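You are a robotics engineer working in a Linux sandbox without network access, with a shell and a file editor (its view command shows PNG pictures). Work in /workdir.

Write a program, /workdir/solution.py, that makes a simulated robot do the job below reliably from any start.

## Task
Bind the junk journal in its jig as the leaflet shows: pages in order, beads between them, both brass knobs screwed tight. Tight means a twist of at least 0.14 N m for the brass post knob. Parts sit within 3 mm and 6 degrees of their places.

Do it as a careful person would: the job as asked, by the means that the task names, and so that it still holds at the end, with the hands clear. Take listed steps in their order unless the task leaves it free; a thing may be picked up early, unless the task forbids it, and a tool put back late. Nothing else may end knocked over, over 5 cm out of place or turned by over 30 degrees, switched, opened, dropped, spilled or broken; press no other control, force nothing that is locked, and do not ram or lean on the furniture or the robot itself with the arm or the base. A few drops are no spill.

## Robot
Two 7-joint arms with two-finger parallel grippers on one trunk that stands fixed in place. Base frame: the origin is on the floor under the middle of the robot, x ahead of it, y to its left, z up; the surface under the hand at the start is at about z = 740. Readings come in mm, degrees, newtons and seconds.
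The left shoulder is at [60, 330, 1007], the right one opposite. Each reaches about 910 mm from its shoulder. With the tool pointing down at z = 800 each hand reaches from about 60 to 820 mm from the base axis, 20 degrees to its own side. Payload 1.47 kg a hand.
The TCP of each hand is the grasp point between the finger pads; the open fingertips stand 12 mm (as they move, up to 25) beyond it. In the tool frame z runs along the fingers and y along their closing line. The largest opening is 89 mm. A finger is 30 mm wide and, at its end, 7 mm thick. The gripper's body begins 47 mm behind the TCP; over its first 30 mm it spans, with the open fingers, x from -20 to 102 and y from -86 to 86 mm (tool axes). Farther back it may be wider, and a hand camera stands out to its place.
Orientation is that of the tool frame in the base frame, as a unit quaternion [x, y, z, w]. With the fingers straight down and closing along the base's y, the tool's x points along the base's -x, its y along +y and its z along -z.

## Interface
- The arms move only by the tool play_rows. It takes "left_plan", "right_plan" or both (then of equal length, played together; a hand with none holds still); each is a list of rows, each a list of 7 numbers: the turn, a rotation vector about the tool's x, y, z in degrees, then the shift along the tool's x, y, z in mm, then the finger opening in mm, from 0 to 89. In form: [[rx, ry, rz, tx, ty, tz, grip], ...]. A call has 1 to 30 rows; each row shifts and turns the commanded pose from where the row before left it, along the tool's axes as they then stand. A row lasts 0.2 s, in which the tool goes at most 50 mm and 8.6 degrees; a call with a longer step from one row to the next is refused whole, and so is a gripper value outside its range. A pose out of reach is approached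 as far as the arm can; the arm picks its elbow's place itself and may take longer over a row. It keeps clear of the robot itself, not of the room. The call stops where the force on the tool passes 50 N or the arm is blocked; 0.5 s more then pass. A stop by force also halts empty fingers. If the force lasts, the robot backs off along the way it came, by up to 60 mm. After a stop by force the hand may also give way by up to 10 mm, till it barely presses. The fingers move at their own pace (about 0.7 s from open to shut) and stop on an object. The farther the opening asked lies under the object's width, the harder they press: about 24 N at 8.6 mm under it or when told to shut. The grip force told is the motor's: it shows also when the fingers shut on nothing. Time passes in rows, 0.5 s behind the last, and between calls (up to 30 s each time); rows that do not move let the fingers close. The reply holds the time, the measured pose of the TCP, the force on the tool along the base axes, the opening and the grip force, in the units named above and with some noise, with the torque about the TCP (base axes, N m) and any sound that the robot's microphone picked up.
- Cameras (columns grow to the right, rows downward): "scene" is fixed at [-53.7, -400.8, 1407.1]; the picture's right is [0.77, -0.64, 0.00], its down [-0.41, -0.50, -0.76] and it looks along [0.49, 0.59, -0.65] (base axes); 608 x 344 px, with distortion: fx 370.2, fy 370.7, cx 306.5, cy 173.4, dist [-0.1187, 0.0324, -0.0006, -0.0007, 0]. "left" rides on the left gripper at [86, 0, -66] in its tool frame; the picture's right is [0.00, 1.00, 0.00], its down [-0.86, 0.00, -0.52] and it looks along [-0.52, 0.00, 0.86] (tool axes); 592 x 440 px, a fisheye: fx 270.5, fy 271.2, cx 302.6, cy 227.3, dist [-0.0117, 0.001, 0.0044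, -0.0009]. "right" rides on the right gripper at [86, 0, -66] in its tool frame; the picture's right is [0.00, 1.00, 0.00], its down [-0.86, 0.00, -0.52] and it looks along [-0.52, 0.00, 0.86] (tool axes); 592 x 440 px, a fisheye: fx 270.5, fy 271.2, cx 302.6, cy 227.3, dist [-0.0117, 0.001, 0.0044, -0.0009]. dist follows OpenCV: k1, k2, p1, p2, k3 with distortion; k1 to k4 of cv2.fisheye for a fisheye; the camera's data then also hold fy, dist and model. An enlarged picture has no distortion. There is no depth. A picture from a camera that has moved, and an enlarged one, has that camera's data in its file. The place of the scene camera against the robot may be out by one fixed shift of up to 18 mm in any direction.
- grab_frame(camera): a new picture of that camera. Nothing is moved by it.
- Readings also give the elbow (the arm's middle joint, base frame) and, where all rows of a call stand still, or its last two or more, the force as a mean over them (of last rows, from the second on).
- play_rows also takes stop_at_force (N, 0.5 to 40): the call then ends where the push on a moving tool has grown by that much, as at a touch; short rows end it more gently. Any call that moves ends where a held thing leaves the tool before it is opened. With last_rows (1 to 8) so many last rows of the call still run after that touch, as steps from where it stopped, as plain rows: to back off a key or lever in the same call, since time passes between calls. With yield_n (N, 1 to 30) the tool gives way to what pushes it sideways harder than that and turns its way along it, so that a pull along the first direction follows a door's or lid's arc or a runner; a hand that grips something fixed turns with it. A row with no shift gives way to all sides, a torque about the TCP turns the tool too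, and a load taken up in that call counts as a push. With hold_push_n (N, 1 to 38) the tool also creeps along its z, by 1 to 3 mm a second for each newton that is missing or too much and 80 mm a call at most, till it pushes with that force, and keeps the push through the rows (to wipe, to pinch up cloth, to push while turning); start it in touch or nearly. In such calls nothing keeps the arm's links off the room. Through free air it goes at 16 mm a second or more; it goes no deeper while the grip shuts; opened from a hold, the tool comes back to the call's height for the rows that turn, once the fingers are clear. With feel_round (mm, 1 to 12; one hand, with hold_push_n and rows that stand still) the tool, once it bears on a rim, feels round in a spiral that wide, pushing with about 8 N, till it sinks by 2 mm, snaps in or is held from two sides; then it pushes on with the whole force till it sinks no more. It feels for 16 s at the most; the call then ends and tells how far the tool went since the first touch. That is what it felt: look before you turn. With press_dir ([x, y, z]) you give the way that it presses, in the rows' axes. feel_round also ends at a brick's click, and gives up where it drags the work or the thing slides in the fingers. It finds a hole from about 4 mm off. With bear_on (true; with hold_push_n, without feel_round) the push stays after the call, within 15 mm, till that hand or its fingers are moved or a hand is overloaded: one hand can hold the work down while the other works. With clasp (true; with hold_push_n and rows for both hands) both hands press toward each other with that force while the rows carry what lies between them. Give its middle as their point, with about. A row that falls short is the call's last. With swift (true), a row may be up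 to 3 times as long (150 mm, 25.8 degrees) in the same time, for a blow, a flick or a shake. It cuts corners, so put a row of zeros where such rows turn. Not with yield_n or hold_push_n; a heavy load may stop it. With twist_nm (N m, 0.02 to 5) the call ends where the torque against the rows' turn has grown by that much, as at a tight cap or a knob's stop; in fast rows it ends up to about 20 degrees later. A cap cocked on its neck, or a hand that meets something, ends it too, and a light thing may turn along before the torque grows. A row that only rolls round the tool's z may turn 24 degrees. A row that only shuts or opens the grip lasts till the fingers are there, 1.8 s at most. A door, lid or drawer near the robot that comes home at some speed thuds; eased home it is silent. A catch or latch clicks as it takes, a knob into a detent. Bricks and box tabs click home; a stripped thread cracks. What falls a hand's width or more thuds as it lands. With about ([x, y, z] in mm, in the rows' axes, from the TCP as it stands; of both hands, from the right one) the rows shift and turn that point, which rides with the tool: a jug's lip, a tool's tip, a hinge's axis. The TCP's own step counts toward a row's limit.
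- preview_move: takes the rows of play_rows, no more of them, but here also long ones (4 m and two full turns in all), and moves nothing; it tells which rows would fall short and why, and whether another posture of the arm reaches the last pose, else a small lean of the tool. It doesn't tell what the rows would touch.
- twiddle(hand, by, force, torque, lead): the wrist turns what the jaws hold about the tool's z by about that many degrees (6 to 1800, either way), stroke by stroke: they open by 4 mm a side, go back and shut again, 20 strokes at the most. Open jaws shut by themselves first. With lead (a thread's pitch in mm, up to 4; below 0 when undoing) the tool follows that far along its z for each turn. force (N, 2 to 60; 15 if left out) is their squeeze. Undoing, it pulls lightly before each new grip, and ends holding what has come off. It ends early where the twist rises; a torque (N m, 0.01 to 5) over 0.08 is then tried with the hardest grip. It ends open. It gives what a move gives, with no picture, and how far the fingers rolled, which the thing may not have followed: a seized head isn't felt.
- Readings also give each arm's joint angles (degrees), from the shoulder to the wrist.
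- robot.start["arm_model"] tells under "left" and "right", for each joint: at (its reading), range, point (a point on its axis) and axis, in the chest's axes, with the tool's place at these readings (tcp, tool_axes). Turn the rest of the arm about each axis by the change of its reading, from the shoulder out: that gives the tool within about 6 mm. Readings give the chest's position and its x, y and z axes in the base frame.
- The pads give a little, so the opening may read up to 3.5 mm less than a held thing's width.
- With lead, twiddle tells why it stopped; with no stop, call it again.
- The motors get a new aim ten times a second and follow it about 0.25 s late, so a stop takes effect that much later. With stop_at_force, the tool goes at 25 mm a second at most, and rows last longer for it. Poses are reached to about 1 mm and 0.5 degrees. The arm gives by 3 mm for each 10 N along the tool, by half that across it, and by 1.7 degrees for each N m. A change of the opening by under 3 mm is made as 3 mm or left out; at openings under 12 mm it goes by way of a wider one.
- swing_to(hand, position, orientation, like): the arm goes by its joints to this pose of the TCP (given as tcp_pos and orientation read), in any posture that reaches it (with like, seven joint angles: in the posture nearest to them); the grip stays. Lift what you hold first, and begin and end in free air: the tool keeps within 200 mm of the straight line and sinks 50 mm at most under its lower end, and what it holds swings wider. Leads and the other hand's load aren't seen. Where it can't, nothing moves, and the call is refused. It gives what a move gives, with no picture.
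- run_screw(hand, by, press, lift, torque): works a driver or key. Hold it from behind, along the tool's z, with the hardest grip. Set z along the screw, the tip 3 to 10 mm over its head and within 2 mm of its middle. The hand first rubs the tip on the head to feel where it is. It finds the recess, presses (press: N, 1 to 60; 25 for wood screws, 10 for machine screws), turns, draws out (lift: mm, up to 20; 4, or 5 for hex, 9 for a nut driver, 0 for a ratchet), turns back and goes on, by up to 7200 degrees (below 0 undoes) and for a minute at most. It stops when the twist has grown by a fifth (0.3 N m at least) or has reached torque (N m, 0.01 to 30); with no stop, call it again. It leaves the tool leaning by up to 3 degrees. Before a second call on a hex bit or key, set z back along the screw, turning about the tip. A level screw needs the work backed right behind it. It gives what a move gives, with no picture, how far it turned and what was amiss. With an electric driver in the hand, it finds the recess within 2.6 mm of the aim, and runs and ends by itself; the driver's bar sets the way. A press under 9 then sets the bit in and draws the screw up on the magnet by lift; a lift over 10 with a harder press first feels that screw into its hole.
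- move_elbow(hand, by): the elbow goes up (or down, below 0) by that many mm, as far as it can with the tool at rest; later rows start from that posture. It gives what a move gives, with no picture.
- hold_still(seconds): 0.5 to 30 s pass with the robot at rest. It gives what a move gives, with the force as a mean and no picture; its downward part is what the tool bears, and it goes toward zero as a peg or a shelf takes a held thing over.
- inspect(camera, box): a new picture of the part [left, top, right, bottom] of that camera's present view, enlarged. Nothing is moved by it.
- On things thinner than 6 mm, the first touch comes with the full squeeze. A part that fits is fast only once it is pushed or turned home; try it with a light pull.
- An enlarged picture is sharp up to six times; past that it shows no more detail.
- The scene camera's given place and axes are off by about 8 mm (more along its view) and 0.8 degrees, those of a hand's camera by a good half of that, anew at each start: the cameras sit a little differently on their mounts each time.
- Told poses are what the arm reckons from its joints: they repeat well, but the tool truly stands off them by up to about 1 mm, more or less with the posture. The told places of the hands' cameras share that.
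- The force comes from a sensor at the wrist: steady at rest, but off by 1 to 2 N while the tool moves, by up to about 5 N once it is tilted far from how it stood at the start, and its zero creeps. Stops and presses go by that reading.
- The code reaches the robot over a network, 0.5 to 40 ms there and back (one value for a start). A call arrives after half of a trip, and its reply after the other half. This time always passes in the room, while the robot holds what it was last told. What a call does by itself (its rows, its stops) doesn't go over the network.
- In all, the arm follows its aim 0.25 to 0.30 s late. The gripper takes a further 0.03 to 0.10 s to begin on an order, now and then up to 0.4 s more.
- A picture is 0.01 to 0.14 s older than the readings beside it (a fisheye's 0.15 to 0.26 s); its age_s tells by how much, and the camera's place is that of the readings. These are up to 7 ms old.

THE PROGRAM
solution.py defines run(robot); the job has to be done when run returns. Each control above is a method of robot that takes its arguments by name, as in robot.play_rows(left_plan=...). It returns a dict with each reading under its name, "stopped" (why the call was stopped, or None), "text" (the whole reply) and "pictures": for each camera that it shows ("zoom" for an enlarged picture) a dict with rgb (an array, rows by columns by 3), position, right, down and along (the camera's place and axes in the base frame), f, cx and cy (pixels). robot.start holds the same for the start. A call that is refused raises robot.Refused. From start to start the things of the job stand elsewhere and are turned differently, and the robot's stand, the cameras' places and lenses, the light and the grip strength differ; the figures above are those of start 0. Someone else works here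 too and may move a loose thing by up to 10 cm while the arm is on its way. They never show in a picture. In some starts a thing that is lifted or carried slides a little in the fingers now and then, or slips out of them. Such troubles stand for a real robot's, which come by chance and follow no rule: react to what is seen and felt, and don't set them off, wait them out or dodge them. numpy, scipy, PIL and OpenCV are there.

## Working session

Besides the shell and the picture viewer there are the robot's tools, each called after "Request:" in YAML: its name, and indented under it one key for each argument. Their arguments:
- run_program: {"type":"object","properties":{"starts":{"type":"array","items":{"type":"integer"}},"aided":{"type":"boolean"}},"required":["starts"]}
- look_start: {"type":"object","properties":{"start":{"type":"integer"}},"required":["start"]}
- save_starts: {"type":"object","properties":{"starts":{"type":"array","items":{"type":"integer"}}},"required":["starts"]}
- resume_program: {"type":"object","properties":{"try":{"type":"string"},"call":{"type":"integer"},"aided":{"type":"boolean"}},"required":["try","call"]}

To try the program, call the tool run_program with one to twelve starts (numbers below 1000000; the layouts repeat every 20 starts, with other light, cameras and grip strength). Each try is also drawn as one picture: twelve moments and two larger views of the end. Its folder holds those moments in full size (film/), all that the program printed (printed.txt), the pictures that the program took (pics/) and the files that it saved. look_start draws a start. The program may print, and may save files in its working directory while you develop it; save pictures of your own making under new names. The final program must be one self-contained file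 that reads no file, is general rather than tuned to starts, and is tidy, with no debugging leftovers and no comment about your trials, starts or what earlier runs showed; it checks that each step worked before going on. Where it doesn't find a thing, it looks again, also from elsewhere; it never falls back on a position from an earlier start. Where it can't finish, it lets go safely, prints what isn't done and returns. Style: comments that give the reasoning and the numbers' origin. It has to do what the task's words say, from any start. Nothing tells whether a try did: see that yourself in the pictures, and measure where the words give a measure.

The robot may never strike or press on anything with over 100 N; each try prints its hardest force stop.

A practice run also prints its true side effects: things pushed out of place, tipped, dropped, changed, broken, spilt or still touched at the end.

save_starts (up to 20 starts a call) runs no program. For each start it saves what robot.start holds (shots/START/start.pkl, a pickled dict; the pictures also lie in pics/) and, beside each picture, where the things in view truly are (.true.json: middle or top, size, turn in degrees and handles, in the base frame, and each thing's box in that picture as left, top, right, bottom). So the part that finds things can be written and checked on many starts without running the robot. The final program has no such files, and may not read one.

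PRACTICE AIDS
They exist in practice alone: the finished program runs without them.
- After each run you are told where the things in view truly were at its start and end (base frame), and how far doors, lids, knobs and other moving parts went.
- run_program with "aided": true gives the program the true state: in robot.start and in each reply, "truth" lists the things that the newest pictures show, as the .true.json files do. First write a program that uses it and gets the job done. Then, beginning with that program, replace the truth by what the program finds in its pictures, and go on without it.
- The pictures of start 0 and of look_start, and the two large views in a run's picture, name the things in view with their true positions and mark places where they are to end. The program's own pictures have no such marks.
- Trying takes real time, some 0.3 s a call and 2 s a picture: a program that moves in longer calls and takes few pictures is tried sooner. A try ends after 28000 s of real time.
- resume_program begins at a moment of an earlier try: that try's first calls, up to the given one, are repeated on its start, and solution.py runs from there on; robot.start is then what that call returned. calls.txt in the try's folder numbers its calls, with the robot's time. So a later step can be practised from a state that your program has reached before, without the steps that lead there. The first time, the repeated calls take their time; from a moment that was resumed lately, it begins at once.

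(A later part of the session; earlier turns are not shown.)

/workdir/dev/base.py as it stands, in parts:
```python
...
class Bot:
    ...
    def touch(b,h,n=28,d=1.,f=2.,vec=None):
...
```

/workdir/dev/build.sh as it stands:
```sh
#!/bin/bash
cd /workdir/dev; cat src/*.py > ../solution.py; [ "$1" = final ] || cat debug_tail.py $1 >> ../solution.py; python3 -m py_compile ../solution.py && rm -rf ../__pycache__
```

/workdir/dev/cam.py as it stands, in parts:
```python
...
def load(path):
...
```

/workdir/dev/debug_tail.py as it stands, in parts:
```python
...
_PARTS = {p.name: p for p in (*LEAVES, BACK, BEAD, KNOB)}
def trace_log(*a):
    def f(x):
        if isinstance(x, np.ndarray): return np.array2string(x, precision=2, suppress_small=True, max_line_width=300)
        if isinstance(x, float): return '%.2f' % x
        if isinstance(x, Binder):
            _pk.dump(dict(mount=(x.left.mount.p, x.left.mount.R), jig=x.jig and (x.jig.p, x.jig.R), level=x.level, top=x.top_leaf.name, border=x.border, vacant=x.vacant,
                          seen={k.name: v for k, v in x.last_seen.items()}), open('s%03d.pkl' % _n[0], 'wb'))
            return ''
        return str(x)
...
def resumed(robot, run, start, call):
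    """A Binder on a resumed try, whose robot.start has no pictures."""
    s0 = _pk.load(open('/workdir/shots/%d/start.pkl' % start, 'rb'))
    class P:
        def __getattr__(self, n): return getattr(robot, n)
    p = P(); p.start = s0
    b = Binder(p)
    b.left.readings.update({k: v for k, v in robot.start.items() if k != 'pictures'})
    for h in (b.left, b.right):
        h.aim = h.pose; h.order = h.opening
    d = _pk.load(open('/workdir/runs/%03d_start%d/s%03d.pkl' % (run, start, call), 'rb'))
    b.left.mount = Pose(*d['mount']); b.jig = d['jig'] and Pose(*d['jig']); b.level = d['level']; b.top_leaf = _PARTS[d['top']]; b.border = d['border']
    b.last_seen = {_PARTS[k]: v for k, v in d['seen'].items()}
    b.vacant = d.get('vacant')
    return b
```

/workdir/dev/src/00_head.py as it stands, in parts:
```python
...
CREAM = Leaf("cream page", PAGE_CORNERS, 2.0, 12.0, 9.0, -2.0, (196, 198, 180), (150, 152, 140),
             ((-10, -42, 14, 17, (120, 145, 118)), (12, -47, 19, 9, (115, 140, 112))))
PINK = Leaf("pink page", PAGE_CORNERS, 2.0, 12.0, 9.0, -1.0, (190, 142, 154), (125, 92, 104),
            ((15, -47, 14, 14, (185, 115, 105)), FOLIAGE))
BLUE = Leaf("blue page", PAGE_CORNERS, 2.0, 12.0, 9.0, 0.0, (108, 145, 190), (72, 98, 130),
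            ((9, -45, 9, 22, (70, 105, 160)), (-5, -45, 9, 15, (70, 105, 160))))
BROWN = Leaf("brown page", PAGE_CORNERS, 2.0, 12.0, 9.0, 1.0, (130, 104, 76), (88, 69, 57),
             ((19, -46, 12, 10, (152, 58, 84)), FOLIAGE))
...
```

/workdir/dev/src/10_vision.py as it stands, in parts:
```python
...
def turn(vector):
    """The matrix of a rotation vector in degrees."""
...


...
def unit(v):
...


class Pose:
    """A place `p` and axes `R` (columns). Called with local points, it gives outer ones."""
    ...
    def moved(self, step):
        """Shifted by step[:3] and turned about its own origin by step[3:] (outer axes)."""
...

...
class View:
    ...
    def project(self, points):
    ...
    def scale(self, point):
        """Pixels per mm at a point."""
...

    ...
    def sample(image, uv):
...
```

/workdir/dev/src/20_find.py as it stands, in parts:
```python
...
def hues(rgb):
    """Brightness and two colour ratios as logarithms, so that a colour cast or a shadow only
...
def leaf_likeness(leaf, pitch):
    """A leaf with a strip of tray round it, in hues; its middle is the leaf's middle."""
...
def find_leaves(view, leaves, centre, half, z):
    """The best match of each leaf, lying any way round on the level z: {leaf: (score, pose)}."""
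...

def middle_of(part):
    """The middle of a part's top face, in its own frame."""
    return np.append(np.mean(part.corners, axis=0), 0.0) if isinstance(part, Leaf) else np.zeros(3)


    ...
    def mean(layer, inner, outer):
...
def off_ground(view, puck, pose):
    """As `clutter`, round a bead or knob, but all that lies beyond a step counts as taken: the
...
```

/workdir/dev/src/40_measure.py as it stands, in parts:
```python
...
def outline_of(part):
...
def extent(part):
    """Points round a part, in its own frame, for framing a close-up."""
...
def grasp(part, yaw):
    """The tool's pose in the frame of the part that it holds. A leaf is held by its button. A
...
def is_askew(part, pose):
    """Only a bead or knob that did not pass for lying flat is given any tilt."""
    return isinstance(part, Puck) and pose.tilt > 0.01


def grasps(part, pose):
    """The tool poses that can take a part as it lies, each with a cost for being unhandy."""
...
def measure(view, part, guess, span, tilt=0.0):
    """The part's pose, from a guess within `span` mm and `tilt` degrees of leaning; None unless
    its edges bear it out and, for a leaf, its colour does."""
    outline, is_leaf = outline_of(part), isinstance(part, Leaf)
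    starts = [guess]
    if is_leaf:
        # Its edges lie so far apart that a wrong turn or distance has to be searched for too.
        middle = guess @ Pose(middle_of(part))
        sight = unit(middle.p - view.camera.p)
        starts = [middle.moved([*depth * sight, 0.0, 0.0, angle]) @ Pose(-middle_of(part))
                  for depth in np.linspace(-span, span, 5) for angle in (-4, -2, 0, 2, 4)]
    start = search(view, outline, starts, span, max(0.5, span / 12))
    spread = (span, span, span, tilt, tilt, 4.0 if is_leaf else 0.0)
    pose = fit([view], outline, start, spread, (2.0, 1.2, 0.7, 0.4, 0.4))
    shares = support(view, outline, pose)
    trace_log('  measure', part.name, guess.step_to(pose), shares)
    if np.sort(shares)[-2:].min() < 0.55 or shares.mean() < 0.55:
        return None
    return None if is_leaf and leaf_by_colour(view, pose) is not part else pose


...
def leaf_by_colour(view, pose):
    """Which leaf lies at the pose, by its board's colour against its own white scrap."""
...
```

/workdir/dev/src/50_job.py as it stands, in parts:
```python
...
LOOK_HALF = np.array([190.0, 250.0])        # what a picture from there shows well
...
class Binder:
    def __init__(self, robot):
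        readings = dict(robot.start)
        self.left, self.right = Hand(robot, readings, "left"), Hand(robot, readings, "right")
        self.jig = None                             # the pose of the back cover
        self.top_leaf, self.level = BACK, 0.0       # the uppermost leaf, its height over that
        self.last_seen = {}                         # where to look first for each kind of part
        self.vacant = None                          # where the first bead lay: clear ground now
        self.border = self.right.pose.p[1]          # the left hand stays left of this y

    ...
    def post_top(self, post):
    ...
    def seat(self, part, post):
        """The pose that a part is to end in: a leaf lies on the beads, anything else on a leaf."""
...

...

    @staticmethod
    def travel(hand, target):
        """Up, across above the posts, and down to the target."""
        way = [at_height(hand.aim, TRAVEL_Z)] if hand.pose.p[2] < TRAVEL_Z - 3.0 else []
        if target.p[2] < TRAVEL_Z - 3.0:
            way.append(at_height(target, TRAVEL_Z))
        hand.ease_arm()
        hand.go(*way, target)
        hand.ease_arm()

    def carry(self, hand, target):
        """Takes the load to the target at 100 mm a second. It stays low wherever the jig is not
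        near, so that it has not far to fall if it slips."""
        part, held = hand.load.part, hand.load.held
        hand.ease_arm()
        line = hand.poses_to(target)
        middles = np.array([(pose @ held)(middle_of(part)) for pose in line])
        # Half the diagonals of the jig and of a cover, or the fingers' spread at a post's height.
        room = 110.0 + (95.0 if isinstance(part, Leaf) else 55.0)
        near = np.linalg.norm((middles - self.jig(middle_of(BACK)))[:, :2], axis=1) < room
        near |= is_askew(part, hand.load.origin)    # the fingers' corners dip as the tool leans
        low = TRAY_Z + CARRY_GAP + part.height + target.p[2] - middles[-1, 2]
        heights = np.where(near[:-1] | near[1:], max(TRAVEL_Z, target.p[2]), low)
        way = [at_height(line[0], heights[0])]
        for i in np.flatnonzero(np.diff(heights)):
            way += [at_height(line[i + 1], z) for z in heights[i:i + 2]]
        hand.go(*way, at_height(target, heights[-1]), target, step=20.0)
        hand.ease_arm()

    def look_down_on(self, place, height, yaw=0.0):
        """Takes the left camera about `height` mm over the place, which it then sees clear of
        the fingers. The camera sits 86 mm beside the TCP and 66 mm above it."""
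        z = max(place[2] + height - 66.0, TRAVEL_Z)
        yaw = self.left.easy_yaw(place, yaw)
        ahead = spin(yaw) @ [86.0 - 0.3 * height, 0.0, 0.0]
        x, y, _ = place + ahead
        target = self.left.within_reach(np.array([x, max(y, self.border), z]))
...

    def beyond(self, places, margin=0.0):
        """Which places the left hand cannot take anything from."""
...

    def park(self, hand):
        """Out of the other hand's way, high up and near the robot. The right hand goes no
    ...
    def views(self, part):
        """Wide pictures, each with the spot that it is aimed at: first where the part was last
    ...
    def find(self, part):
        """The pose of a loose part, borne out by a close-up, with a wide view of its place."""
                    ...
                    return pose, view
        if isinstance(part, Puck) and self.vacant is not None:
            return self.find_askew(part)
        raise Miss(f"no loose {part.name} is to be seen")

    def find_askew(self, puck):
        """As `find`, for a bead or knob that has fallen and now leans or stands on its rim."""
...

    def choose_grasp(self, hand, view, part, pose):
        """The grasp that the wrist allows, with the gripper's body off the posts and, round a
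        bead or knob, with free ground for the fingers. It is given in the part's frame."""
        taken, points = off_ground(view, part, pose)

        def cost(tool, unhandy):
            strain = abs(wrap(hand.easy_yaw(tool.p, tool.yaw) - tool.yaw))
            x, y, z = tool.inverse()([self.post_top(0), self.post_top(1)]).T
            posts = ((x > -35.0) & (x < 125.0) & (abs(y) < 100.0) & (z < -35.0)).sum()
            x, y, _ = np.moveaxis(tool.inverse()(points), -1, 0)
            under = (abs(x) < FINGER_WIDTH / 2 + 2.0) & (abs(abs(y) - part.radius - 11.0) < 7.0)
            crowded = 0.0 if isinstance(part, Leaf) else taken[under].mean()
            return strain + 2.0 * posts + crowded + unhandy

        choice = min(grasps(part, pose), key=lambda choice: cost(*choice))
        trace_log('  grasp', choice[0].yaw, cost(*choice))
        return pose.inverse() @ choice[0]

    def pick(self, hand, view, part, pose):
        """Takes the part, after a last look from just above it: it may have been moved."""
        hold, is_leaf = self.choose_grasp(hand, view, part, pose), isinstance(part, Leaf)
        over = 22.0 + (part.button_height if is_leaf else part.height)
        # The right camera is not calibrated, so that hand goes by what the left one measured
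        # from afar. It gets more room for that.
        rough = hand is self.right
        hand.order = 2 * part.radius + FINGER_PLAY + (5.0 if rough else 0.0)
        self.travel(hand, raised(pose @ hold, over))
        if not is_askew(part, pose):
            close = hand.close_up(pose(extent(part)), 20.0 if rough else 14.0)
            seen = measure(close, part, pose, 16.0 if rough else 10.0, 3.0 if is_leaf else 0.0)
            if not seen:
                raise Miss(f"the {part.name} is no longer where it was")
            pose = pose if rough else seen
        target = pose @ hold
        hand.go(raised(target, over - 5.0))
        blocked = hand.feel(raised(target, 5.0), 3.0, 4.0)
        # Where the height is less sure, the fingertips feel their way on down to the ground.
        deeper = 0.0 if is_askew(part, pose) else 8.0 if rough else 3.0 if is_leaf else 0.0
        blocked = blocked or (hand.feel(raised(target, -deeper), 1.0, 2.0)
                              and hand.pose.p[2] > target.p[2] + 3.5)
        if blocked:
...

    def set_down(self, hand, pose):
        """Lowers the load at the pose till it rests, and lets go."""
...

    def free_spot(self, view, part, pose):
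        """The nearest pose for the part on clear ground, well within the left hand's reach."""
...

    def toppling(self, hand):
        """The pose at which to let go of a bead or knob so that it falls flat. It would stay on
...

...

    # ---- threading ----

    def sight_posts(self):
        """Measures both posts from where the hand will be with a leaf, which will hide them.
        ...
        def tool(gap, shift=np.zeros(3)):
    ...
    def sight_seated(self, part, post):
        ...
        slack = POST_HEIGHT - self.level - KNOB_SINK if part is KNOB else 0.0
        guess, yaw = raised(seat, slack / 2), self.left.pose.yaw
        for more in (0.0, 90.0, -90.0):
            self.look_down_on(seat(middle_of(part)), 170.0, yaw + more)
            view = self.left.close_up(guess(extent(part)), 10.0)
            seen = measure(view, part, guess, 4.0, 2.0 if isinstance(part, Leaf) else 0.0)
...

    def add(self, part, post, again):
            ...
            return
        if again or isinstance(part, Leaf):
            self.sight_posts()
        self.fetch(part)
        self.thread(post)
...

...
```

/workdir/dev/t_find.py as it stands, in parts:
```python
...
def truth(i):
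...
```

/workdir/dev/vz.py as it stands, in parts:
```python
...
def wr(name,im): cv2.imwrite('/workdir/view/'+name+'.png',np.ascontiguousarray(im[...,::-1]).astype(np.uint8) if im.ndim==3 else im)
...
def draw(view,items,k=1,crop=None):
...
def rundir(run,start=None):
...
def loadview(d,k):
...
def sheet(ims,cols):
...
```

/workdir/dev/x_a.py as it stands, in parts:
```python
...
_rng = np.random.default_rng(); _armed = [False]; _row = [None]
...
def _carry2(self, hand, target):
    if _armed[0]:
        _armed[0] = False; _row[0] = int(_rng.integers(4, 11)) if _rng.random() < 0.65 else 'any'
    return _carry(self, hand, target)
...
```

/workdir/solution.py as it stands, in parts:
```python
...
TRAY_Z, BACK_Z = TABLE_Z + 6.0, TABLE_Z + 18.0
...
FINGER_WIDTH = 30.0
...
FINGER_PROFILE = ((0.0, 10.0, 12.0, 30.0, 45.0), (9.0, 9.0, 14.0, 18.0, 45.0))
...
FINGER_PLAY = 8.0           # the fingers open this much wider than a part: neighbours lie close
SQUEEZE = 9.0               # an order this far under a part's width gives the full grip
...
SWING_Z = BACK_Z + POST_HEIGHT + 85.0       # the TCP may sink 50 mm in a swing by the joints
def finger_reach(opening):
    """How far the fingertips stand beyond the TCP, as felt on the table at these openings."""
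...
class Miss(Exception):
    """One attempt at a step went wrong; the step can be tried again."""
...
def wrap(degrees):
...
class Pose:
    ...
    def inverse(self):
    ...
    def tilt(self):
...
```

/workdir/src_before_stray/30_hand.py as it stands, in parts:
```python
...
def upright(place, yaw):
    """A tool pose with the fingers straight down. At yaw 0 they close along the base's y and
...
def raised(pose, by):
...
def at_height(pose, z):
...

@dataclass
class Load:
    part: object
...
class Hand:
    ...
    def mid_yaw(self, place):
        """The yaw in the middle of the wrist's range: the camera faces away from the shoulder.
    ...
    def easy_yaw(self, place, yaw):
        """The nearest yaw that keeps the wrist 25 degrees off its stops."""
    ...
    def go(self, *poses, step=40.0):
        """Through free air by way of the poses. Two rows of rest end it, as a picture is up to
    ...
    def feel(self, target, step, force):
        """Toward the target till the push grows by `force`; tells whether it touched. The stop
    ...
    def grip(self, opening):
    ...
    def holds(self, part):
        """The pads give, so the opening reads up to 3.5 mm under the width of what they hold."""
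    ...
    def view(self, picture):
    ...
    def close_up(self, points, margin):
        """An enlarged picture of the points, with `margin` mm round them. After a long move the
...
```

```bash
cd /workdir/dev; cat > t.py <<'EOF'
from vz import *
import json,re,time
def find_askew_leaf(view, leaf, centre, half):
    pitch = 3.0
    like = leaf_likeness(leaf, pitch)[3:-3, 3:-3]
    rows, cols = like.shape[:2]
    v, u = np.mgrid[:rows, :cols]
    points = pitch * np.stack([u - cols // 2, v - rows // 2, 0 * u], -1)
    image = hues(cv2.GaussianBlur(view.rgb, (0, 0), 2.5))
    like = cv2.GaussianBlur(like, (0, 0), 0.8)
    def norm(p):
        return unit((p - p.mean((0, 1))).ravel())
    like = norm(like); out=[]
    for z in (755, 780, 805, 830):
        s, pose = find_leaves(view, [leaf], centre, half, z)[leaf]
        middle = pose @ Pose(middle_of(leaf))
        for lean in ([0,0,0],[35,0,0],[-35,0,0],[0,35,0],[0,-35,0]):
            start = middle @ Pose([0,0,0], turn(lean))
            def res(x): return norm(view.sample(image, view.project(start.moved(x-100)(points)))) - like
            r = least_squares(res, np.full(6,100.0), diff_step=0.005, max_nfev=25)
            out.append((1 - r.cost, s, start.moved(r.x-100) @ Pose(-middle_of(leaf))))
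    return sorted(out,key=lambda o:-o[0])
ims=[]
for st,leaf in ((4,PINK),(5,BROWN),(7,BLUE),(9,PINK),(11,PINK),(17,CREAM),(19,CREAM),(13,CREAM)):
    name=leaf.name.split()[0]
    d=rundir(51,st); log=open(d+'/log.txt').read().split('\n')
    l=[l for l in log if 'DROPPED '+name in l][-1]; k=int(l.split()[0][1:]); c=0
    for t in open(d+'/truth.txt'):
        n,J=t.split(' ',1)
        if int(n)>k:
            r=[x for x in json.loads(J) if x[0].startswith(name)]
            if r:
                v=loadview(d,int(n)); t0=time.time(); spot=v.camera.p+[75,0,0]
                if np.linalg.norm(spot[:2]-r[0][1][:2])>200: continue
                O=find_askew_leaf(v,leaf,spot,LOOK_HALF); s,s0,p=O[0]
                print(st,n,r[0][1:],'->',p(middle_of(leaf)+[0,0,3.5]),round(p.yaw),round(p.tilt),np.array([o[0] for o in O[:6]]),round(s0,2),round(time.time()-t0,1))
                ims.append(draw(v,[(outline_of(leaf),p)],1)[:,60:-60]); c+=1
                if c==2: break
wr('a',sheet([cv2.resize(i,None,fx=.6,fy=.6,interpolation=cv2.INTER_AREA) for i in ims],5))
EOF
python3 t.py
```

```text
4 358 [[493.0, 191.0, 769.0], -90.0, 14] -> [491.72 191.06 769.58] -1 16 [0.91 0.91 0.91 0.91 0.91 0.91] 0.56 1.6
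4 362 [[493.0, 191.0, 769.0], -90.0, 14] -> [491.43 191.02 769.36] -1 16 [0.91 0.91 0.91 0.91 0.91 0.91] 0.34 1.5
5 667 [[394.0, 188.0, 779.0], -87.0, 23] -> [393.41 187.54 780.34] 4 21 [0.96 0.96 0.96 0.96 0.95 0.95] 0.85 1.6
5 671 [[394.0, 188.0, 779.0], -87.0, 23] -> [393.71 187.46 779.77] 4 22 [0.96 0.96 0.96 0.96 0.96 0.96] 0.58 1.8
7 534 [[574.0, 254.0, 819.0], -90.0, 31] -> [574.54 255.   816.69] 1 31 [0.9  0.9  0.89 0.89 0.89 0.89] 0.46 1.8
7 536 [[574.0, 254.0, 819.0], -90.0, 31] -> [601.01 245.83 784.46] -2 30 [0.77 0.77 0.77 0.77 0.77 0.77] 0.45 1.8
9 272 [[489.0, 165.0, 795.0], -75.0, 40] -> [419.89 257.76 748.31] 9 6 [0.5  0.5  0.49 0.49 0.49 0.48] 0.46 1.8
9 298 [[489.0, 165.0, 795.0], -75.0, 40] -> [420.69 256.67 749.6 ] 9 6 [0.49 0.49 0.49 0.49 0.48 0.46] 0.46 1.7
11 389 [[467.0, 143.0, 814.0], -90.0, 28] -> [467.67 143.5  811.45] -1 27 [0.91 0.91 0.91 0.91 0.91 0.91] 0.55 1.7
11 393 [[467.0, 143.0, 814.0], -90.0, 28] -> [466.95 143.17 814.5 ] 0 29 [0.88 0.88 0.88 0.88 0.88 0.88] 0.52 1.7
17 244 [[419.0, 291.0, 805.0], -90.0, 40] -> [434.64 298.78 786.  ] 0 41 [0.84 0.84 0.84 0.83 0.81 0.59] 0.45 1.8
17 397 [[421.0, 292.0, 805.0], -90.0, 40] -> [436.   314.33 771.21] -177 18 [0.59 0.59 0.59 0.59 0.59 0.59] 0.49 2.0
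19 196 [[425.0, 258.0, 815.0], -90.0, 54] -> [435.11 270.08 809.98] 176 67 [0.64 0.62 0.62 0.61 0.61 0.61] 0.42 2.0
19 198 [[425.0, 258.0, 815.0], -90.0, 54] -> [424.25 261.6  771.34] 94 60 [0.58 0.56 0.56 0.55 0.55 0.23] 0.43 1.8
13 301 [[425.0, 379.0, 753.0], -96.0, 1] -> [425.81 376.8  744.37] -7 6 [0.91 0.91 0.91 0.91 0.91 0.91] 0.63 1.6
13 303 [[425.0, 379.0, 753.0], -96.0, 1] -> [424.23 374.52 747.6 ] -6 3 [0.88 0.88 0.88 0.88 0.88 0.88] 0.61 1.8
```

```bash
cd /workdir/dev; cat > t.py <<'EOF'
from vz import *
import json,re,time
def find_leaning(view, leaf, near):
    pitch = 7.0
    likeness = leaf_likeness(leaf, pitch)[1:-1, 1:-1]
    rows, cols = likeness.shape[:2]
    v, u = np.mgrid[:rows, :cols].reshape(2, -1)
    points = pitch * np.stack([u - cols // 2, v - rows // 2, 0 * u], -1)
    middle = near @ Pose(middle_of(leaf))
    image = hues(cv2.GaussianBlur(view.rgb, (0, 0), 0.4 * pitch * view.scale(middle.p)))
    def pattern(samples):
        return unit((samples - samples.mean(1, keepdims=True)).reshape(len(samples), -1))
    wanted = pattern(likeness.reshape(1, -1, 3))
    def misfits(steps):
        axes = turn(steps[:, 3:]) @ middle.R
        places = middle.p + steps[:, None, :3] + points @ axes.transpose(0, 2, 1)
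        return pattern(view.sample(image, view.project(places))) - wanted
    steps = np.random.default_rng(0).normal(0.0, (45.0, 75.0, 20.0, 35.0, 20.0, 15.0), (15000, 6))
    tries = steps[np.argsort(np.linalg.norm(misfits(steps), axis=1))[:16]]
    out=[]
    for step in tries:
        r = least_squares(lambda x: misfits(x[None])[0], step, max_nfev=30, jac=lambda x: ((misfits(x+np.eye(6))-misfits(x-np.eye(6)))/2).T)
        out.append((1 - r.cost, middle.moved(r.x) @ Pose(-middle_of(leaf))))
    return sorted(out,key=lambda o:-o[0])
ims=[]
for st,leaf in ((4,PINK),(5,BROWN),(7,BLUE),(9,PINK),(11,PINK),(17,CREAM),(19,CREAM),(13,CREAM)):
    name=leaf.name.split()[0]
    d=rundir(51,st); log=open(d+'/log.txt').read().split('\n')
    l=[l for l in log if 'DROPPED '+name in l][-1]; k=int(l.split()[0][1:]); c=0
    jig=Pose(*pickle.load(open([f for f in sorted(glob.glob(d+'/s[0-9]*.pkl')) if int(f[-7:-4])<k][-1],'rb'))['jig'])
    for t in open(d+'/truth.txt'):
        n,J=t.split(' ',1)
        if int(n)>k:
            r=[x for x in json.loads(J) if x[0].startswith(name)]
            if r:
                v=loadview(d,int(n)); t0=time.time(); spot=v.camera.p+[75,0,0]
                if np.linalg.norm(spot[:2]-r[0][1][:2])>230: continue
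                O=find_leaning(v,leaf,jig@Pose([0,30,35])); s,p=O[0]
                print(st,n,r[0][1:],'->',p(middle_of(leaf)+[0,0,3.5]),round(p.yaw),round(p.tilt),np.array([o[0] for o in O[::2]]),round(time.time()-t0,1),v.camera.p-r[0][1])
                ims.append(draw(v,[(outline_of(leaf),p)],1)[:,60:-60]); c+=1
                if c==3: break
wr('a',sheet([cv2.resize(i,None,fx=.6,fy=.6,interpolation=cv2.INTER_AREA) for i in ims],5))
EOF
python3 t.py
```

```text
4 358 [[493.0, 191.0, 769.0], -90.0, 14] -> [492.01 191.37 768.09] 0 16 [0.89 0.89 0.89 0.89 0.89 0.89 0.89 0.79] 0.8 [-72.33 -51.51 235.41]
4 362 [[493.0, 191.0, 769.0], -90.0, 14] -> [491.76 191.22 767.61] 0 16 [0.89 0.89 0.89 0.89 0.89 0.89 0.89 0.8 ] 0.5 [-83.62 -34.24 234.22]
4 366 [[493.0, 191.0, 769.0], -90.0, 14] -> [535.51 323.83 636.72] 24 39 [0.38 0.33 0.31 0.31 0.29 0.29 0.23 0.21] 0.6 [-263.23  -34.11  234.59]
5 667 [[394.0, 188.0, 779.0], -87.0, 23] -> [394.08 187.81 775.08] 4 23 [0.95 0.95 0.95 0.95 0.95 0.95 0.95 0.95] 0.5 [-60.47 -28.62 220.66]
5 671 [[394.0, 188.0, 779.0], -87.0, 23] -> [393.07 188.07 776.02] 3 23 [0.94 0.94 0.94 0.94 0.94 0.94 0.94 0.94] 0.8 [ 19.83 -36.52 220.66]
5 675 [[394.0, 188.0, 779.0], -87.0, 23] -> [390.61 184.26 790.83] -12 56 [0.68 0.63 0.63 0.63 0.63 0.62 0.59 0.49] 0.6 [-160.49  -35.52  220.29]
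7 534 [[574.0, 254.0, 819.0], -90.0, 31] -> [573.63 255.03 816.47] 0 32 [0.89 0.89 0.89 0.89 0.89 0.89 0.89 0.89] 0.4 [-81.31 -40.65 183.16]
7 536 [[574.0, 254.0, 819.0], -90.0, 31] -> [596.07 245.71 786.82] 1 34 [0.76 0.76 0.76 0.76 0.76 0.76 0.76 0.76] 0.6 [-162.89   40.06  182.77]
7 539 [[574.0, 254.0, 819.0], -90.0, 31] -> [573.74 254.76 816.98] -1 30 [0.89 0.89 0.89 0.89 0.89 0.89 0.89 0.89] 0.5 [-165.   -176.76  182.55]
9 272 [[489.0, 165.0, 795.0], -75.0, 40] -> [489.31 167.86 788.6 ] 15 40 [0.85 0.85 0.85 0.45 0.45 0.45 0.45 0.44] 0.5 [-39.07 -94.15 205.04]
9 298 [[489.0, 165.0, 795.0], -75.0, 40] -> [489.65 167.64 789.15] 15 40 [0.85 0.85 0.85 0.45 0.45 0.45 0.44 0.43] 0.6 [-37.57 -94.28 205.64]
9 324 [[489.0, 165.0, 795.0], -75.0, 40] -> [489.54 167.8  788.72] 15 40 [0.85 0.85 0.85 0.45 0.45 0.45 0.44 0.44] 0.8 [-38.21 -93.86 204.96]
11 389 [[467.0, 143.0, 814.0], -90.0, 28] -> [467.11 143.47 811.47] 0 28 [0.9 0.9 0.9 0.9 0.9 0.9 0.9 0.9] 0.5 [-72.31 -22.56 175.41]
11 393 [[467.0, 143.0, 814.0], -90.0, 28] -> [466.84 142.62 812.79] 0 29 [0.88 0.88 0.88 0.88 0.88 0.88 0.88 0.68] 0.6 [-54.71  64.09 177.1 ]
11 397 [[467.0, 143.0, 814.0], -90.0, 28] -> [466.53 143.55 812.77] 0 28 [0.92 0.92 0.92 0.92 0.92 0.92 0.92 0.92] 0.6 [ -57.13 -169.24  176.33]
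17 214 [[419.0, 291.0, 805.0], -90.0, 40] -> [428.87 302.76 792.55] -3 35 [0.77 0.77 0.77 0.77 0.77 0.77 0.77 0.76] 0.6 [-182.8  -195.54  185.34]
17 244 [[419.0, 291.0, 805.0], -90.0, 40] -> [429.92 297.18 789.65] 0 42 [0.75 0.75 0.75 0.75 0.75 0.75 0.75 0.7 ] 0.6 [-159.92  -88.15  185.57]
17 397 [[421.0, 292.0, 805.0], -90.0, 40] -> [419.12 290.18 808.13] 2 45 [0.8  0.8  0.8  0.8  0.8  0.8  0.8  0.67] 0.6 [-67.3  -32.3  185.93]
19 196 [[425.0, 258.0, 815.0], -90.0, 54] -> [425.27 258.61 813.15] 3 57 [0.79 0.79 0.79 0.79 0.79 0.79 0.7  0.53] 0.8 [-80.27 -45.23 178.61]
19 198 [[425.0, 258.0, 815.0], -90.0, 54] -> [424.81 258.03 823.75] -1 58 [0.81 0.81 0.81 0.81 0.81 0.81 0.5  0.42] 0.6 [-13.65  13.48 178.42]
19 200 [[425.0, 258.0, 815.0], -90.0, 54] -> [427.03 192.9  749.56] 14 31 [0.38 0.37 0.36 0.36 0.36 0.35 0.32 0.31] 0.7 [-195.07   17.64  177.86]
13 301 [[425.0, 379.0, 753.0], -96.0, 1] -> [422.49 378.64 755.1 ] -7 4 [0.92 0.92 0.92 0.92 0.84 0.84 0.43 0.41] 0.7 [-60.75  51.03 241.27]
13 303 [[425.0, 379.0, 753.0], -96.0, 1] -> [423.3  381.03 758.91] -7 1 [0.88 0.82 0.46 0.42 0.41 0.4  0.37 0.32] 0.6 [-12.97 150.3  241.16]
13 306 [[425.0, 379.0, 753.0], -96.0, 1] -> [424.19 375.6  758.26] -7 5 [0.93 0.93 0.93 0.93 0.93 0.93 0.93 0.72] 0.6 [ -16.95 -134.34  240.8 ]
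```

```bash
cd /workdir/dev; python3 - <<'EOF'
def sub(path, old, new):
    s=open(path).read(); assert s.count(old)==1,(path,old,s.count(old)); open(path,'w').write(s.replace(old,new))

sub('src/20_find.py','''def middle_of(part):''','''def match_leaning(view, leaf, near):
    """The best match of a leaf that may lean any way, within about 100 mm and 30 degrees of turn
    of the pose `near`: (score, pose). The best few of many scattered poses are refined."""
    pitch, middle = 7.0, near @ Pose(middle_of(leaf))
    likeness = leaf_likeness(leaf, pitch)[1:-1, 1:-1]
    rows, cols = likeness.shape[:2]
    v, u = np.mgrid[:rows, :cols].reshape(2, -1)
    points = pitch * np.stack([u - cols // 2, v - rows // 2, 0 * u], -1)
    image = hues(cv2.GaussianBlur(view.rgb, (0, 0), 0.4 * pitch * view.scale(middle.p)))

    def pattern(samples):
        return unit((samples - samples.mean(1, keepdims=True)).reshape(len(samples), -1))

    def misfits(steps):
        turned = points @ (turn(steps[:, 3:]) @ middle.R).transpose(0, 2, 1)
        seen = view.sample(image, view.project(middle.p + steps[:, None, :3] + turned))
        return pattern(seen) - pattern(likeness.reshape(1, -1, 3))

    def refined(step):
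        return least_squares(lambda x: misfits(x[None])[0], step, max_nfev=30,
                             jac=lambda x: (misfits(x + np.eye(6)) - misfits(x - np.eye(6))).T / 2)

    steps = np.random.default_rng(0).normal(0.0, (45, 60, 20, 35, 20, 15), (20000, 6))
    best = min(map(refined, steps[np.linalg.norm(misfits(steps), axis=1).argsort()[:16]]),
               key=lambda result: result.cost)
    return 1.0 - best.cost, middle.moved(best.x) @ Pose(-middle_of(leaf))


def middle_of(part):''')

sub('src/30_hand.py','''@dataclass
class Load:''','''def backed(tool, by):
    """A tool pose drawn back along its fingers."""
    return tool @ Pose([0.0, 0.0, -by])


@dataclass
class Load:''')

sub('src/40_measure.py','''    """Only a bead or knob that did not pass for lying flat is given any tilt."""
    return isinstance(part, Puck) and pose.tilt > 0.01
''','''    """A bead or knob is given a tilt only if it did not pass for lying flat. A leaf's tilt is
    good to about 2 degrees, and one that lies 20 mm over the trays lies on the jig."""
    if isinstance(part, Leaf):
        return pose.tilt > 7.0 or pose(middle_of(part))[2] > TRAY_Z + 20.0
    return pose.tilt > 0.01
''')
sub('src/40_measure.py','''    return None if is_leaf and leaf_by_colour(view, pose) is not part else pose
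''','''    # Another leaf, nearer or farther, may fit the rim and the holes, but hardly the scrap too.
    if is_leaf and (shares[1] < 0.6 or leaf_by_colour(view, pose) is not part):
        return None
    return pose
''')

p='src/50_job.py'
sub(p,'''        self.vacant = None                          # where the first bead lay: clear ground now
''','''        self.home = {}                              # where the first of each kind was taken from
''')
sub(p,'''        near |= is_askew(part, hand.load.origin)    # the fingers' corners dip as the tool leans
''','''        near |= target.tilt > 20.0                  # the fingers' corners dip as the tool leans
''')
sub(p,'''        if isinstance(part, Puck) and self.vacant is not None:
            return self.find_askew(part)
        raise Miss(f"no loose {part.name} is to be seen")

''','''        if self.jig:
            return self.find_leaning(part) if isinstance(part, Leaf) else self.find_askew(part)
        raise Miss(f"the {part.name} is not to be seen")

    def find_leaning(self, leaf):
        """As `find`, for a leaf that has fallen and now leans on the jig or on the posts."""
        for view, spot in self.views(leaf):
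            near = Pose([*spot[:2], BACK_Z + 30.0], self.jig.R) @ Pose(-middle_of(leaf))
            score, guess = match_leaning(view, leaf, near)
            trace_log('  leaning', score, guess.p, guess.tilt)
            if score > 0.7:
                hold = self.choose_grasp(self.left, view, leaf, guess)
                self.travel(self.left, backed(guess @ hold, 110.0))
                close = self.left.close_up(guess(extent(leaf)), 14.0)
                pose = measure(close, leaf, guess, 16.0, 5.0)
                if pose:
                    return pose, view
        raise Miss(f"no loose {leaf.name} is to be seen")

''')
s=open(p).read()
a=s.index('    def choose_grasp('); b=s.index('    def set_down(')
s=s[:a]+'''    def choose_grasp(self, hand, view, part, pose):
        """The grasp that the wrist allows, with the gripper off the posts and, round a bead or
        knob, with free ground for the fingers. It is given in the part's frame."""
        taken, points = off_ground(view, part, pose)
        opening = 2 * part.radius + FINGER_PLAY

        def cost(tool, unhandy):
            strain = abs(wrap(hand.easy_yaw(tool.p, tool.yaw) - tool.yaw))
            x, y, z = tool.inverse()([self.post_top(0), self.post_top(1)]).T
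            back = finger_reach(opening) - z
            body = (x > -35.0) & (x < 125.0) & (abs(y) < 100.0) & (back > 64.0)
            fingers = ((abs(x) < FINGER_WIDTH / 2 + 6.0) & (back > 0.0) & (abs(y) > part.radius - 4.0)
                       & (abs(y) < opening / 2 + np.interp(back, *FINGER_PROFILE) + 6.0))
            x, y, _ = np.moveaxis(tool.inverse()(points), -1, 0)
            under = (abs(x) < FINGER_WIDTH / 2 + 2.0) & (abs(abs(y) - part.radius - 11.0) < 7.0)
            crowded = 0.0 if isinstance(part, Leaf) else taken[under].mean()
            return strain + 2.0 * body.sum() + 4.0 * fingers.sum() + crowded + unhandy

        choice = min(grasps(part, pose), key=lambda choice: cost(*choice))
        trace_log('  grasp', choice[0].yaw, cost(*choice))
        return pose.inverse() @ choice[0]

    def pick(self, hand, part, pose, hold):
        """Takes the part, after a last look from just above it: it may have been moved."""
        is_leaf, askew = isinstance(part, Leaf), is_askew(part, pose)
        over = 22.0 + (part.button_height if is_leaf else part.height)
        # The right camera is not calibrated, so that hand goes by what the left one measured
        # from afar. It gets more room for that.
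        rough = hand is self.right
        hand.order = 2 * part.radius + FINGER_PLAY + (5.0 if rough else 0.0)
        self.travel(hand, backed(pose @ hold, over + 55.0))
        if hand.feel(backed(pose @ hold, over), 5.0, 6.0):
            raise Miss(f"the hand met something on its way to the {part.name}")
        if is_leaf or not askew:
            close = hand.close_up(pose(extent(part)), 20.0 if rough else 14.0)
            seen = measure(close, part, pose, 16.0 if rough else 10.0, 3.0 if is_leaf else 0.0)
            if not seen:
                raise Miss(f"the {part.name} is no longer where it was")
            pose = pose if rough else seen
        target = pose @ hold
        hand.go(backed(target, over - 5.0))
        blocked = hand.feel(backed(target, 5.0), 3.0, 4.0)
        # The fingertips feel on down to a leaf, so that they hold its button deeply, and to the
        # ground where the height is rough. What lies askew would slide away from a touch.
        deeper = -0.5 if askew else 8.0 if rough else 3.0 if is_leaf else 0.0
        touched = blocked or hand.feel(backed(target, -deeper), 1.0, 2.0)
        if blocked or touched and target.inverse()(hand.pose.p)[2] < -3.5:
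            raise Miss(f"the fingers met something beside the {part.name}")
        hand.grip(2 * part.radius - SQUEEZE)
        trace_log('grip', part.name, pose.p, hand.pose.p - target.p, hand.opening, hand.readings[hand.side + '_grasp_force'])
        if not hand.holds(part):
            raise Miss(f"the {part.name} is not in the fingers")
        hand.load = Load(part, hand.pose.inverse() @ pose, pose)
        if askew and is_leaf:
            hand.load.origin = self.home.get(part, pose)
            high = at_height(hand.aim, SWING_Z)
            hand.go(high, upright(high.p, high.yaw), step=20.0)

'''+s[b:]
a=s.index('    def toppling('); b=s.index('    # ---- threading')
s=s[:a]+'''    @staticmethod
    def toppling(hand, place):
        """The pose at which to let go of a bead or knob so that it falls flat. It would stay on
        its rim from 57 degrees on, so the tool then leans, camera up, by half a right angle."""
        puck, held = hand.load.part, hand.load.held
        lean = turn([0.0, 45.0 if held.tilt > 45.0 else 0.0, 0.0])
        axes = upright(place, hand.mid_yaw(place)).R @ lean @ held.R
        return Pose(place + axes[:, 2] * puck.height / 2, axes)

    def lay_out(self, part):
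        """The pose of a loose part and the left hand's grasp for it. One that lies too far or
        awkwardly is first laid down in a better place."""
        for _ in range(3):
            pose, view = self.find(part)
            far = self.beyond((pose @ grasp(part, 0.0)).p)
            hand = self.right if far else self.left
            hold = self.choose_grasp(hand, view, part, pose)
            awkward = is_askew(part, pose) or np.linalg.norm(hold.p - grasp(part, 0.0).p) > 5.0
            if not far and not awkward:
                self.home.setdefault(part, pose)
                return pose, hold
            place = awkward and self.home.get(part) or self.free_spot(view, part, pose)
            if far:
                self.park(self.left)
            self.pick(hand, part, pose, hold)
            tips_over = awkward and isinstance(part, Puck)
            self.set_down(hand, self.toppling(hand, place.p) if tips_over else place)
            if far:
                self.park(self.right)
        raise Miss(f"the {part.name} does not come to lie handily")

    def fetch(self, part):
        """Gets a loose part square into the left hand."""
        self.pick(self.left, part, *self.lay_out(part))

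'''+s[b:]
s=s.replace('''            self.look_down_on(seat(middle_of(part)), 170.0, yaw + more)
''','''            self.look_down_on(seat(middle_of(part)), height, yaw + more)
''').replace('''        guess, yaw = raised(seat, slack / 2), self.left.pose.yaw
''','''        guess, yaw = raised(seat, slack / 2), self.left.pose.yaw
        # A leaf that has fallen on the posts may stand up by 60 mm over them.
        height = SWING_Z + 76.0 - seat.p[2] if isinstance(part, Leaf) else 170.0
''').replace('''        if again or isinstance(part, Leaf):
            self.sight_posts()
''','''        if again and isinstance(part, Leaf):
            self.lay_out(part)                      # it may lie over the posts
        if again or isinstance(part, Leaf):
            self.sight_posts()
''')
open(p,'w').write(s)
s=open('debug_tail.py').read()
s=s.replace("vacant=x.vacant,","home={k.name: (v.p, v.R) for k, v in x.home.items()},").replace("    b.vacant = d.get('vacant')\n","    b.home = {_PARTS[k]: Pose(*v) for k, v in d.get('home', {}).items()}\n")
open('debug_tail.py','w').write(s)
s=open('x_a.py').read()
s=s.replace("if _rng.random() < 0.65 else 'any'","if _rng.random() < 0.35 else 'any'")
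open('x_a.py','w').write(s)
EOF
./build.sh x_a.py; grep -n vacant src/*; python3 -m pyflakes ../solution.py 2>/dev/null | head
```

```text
(no output)
```

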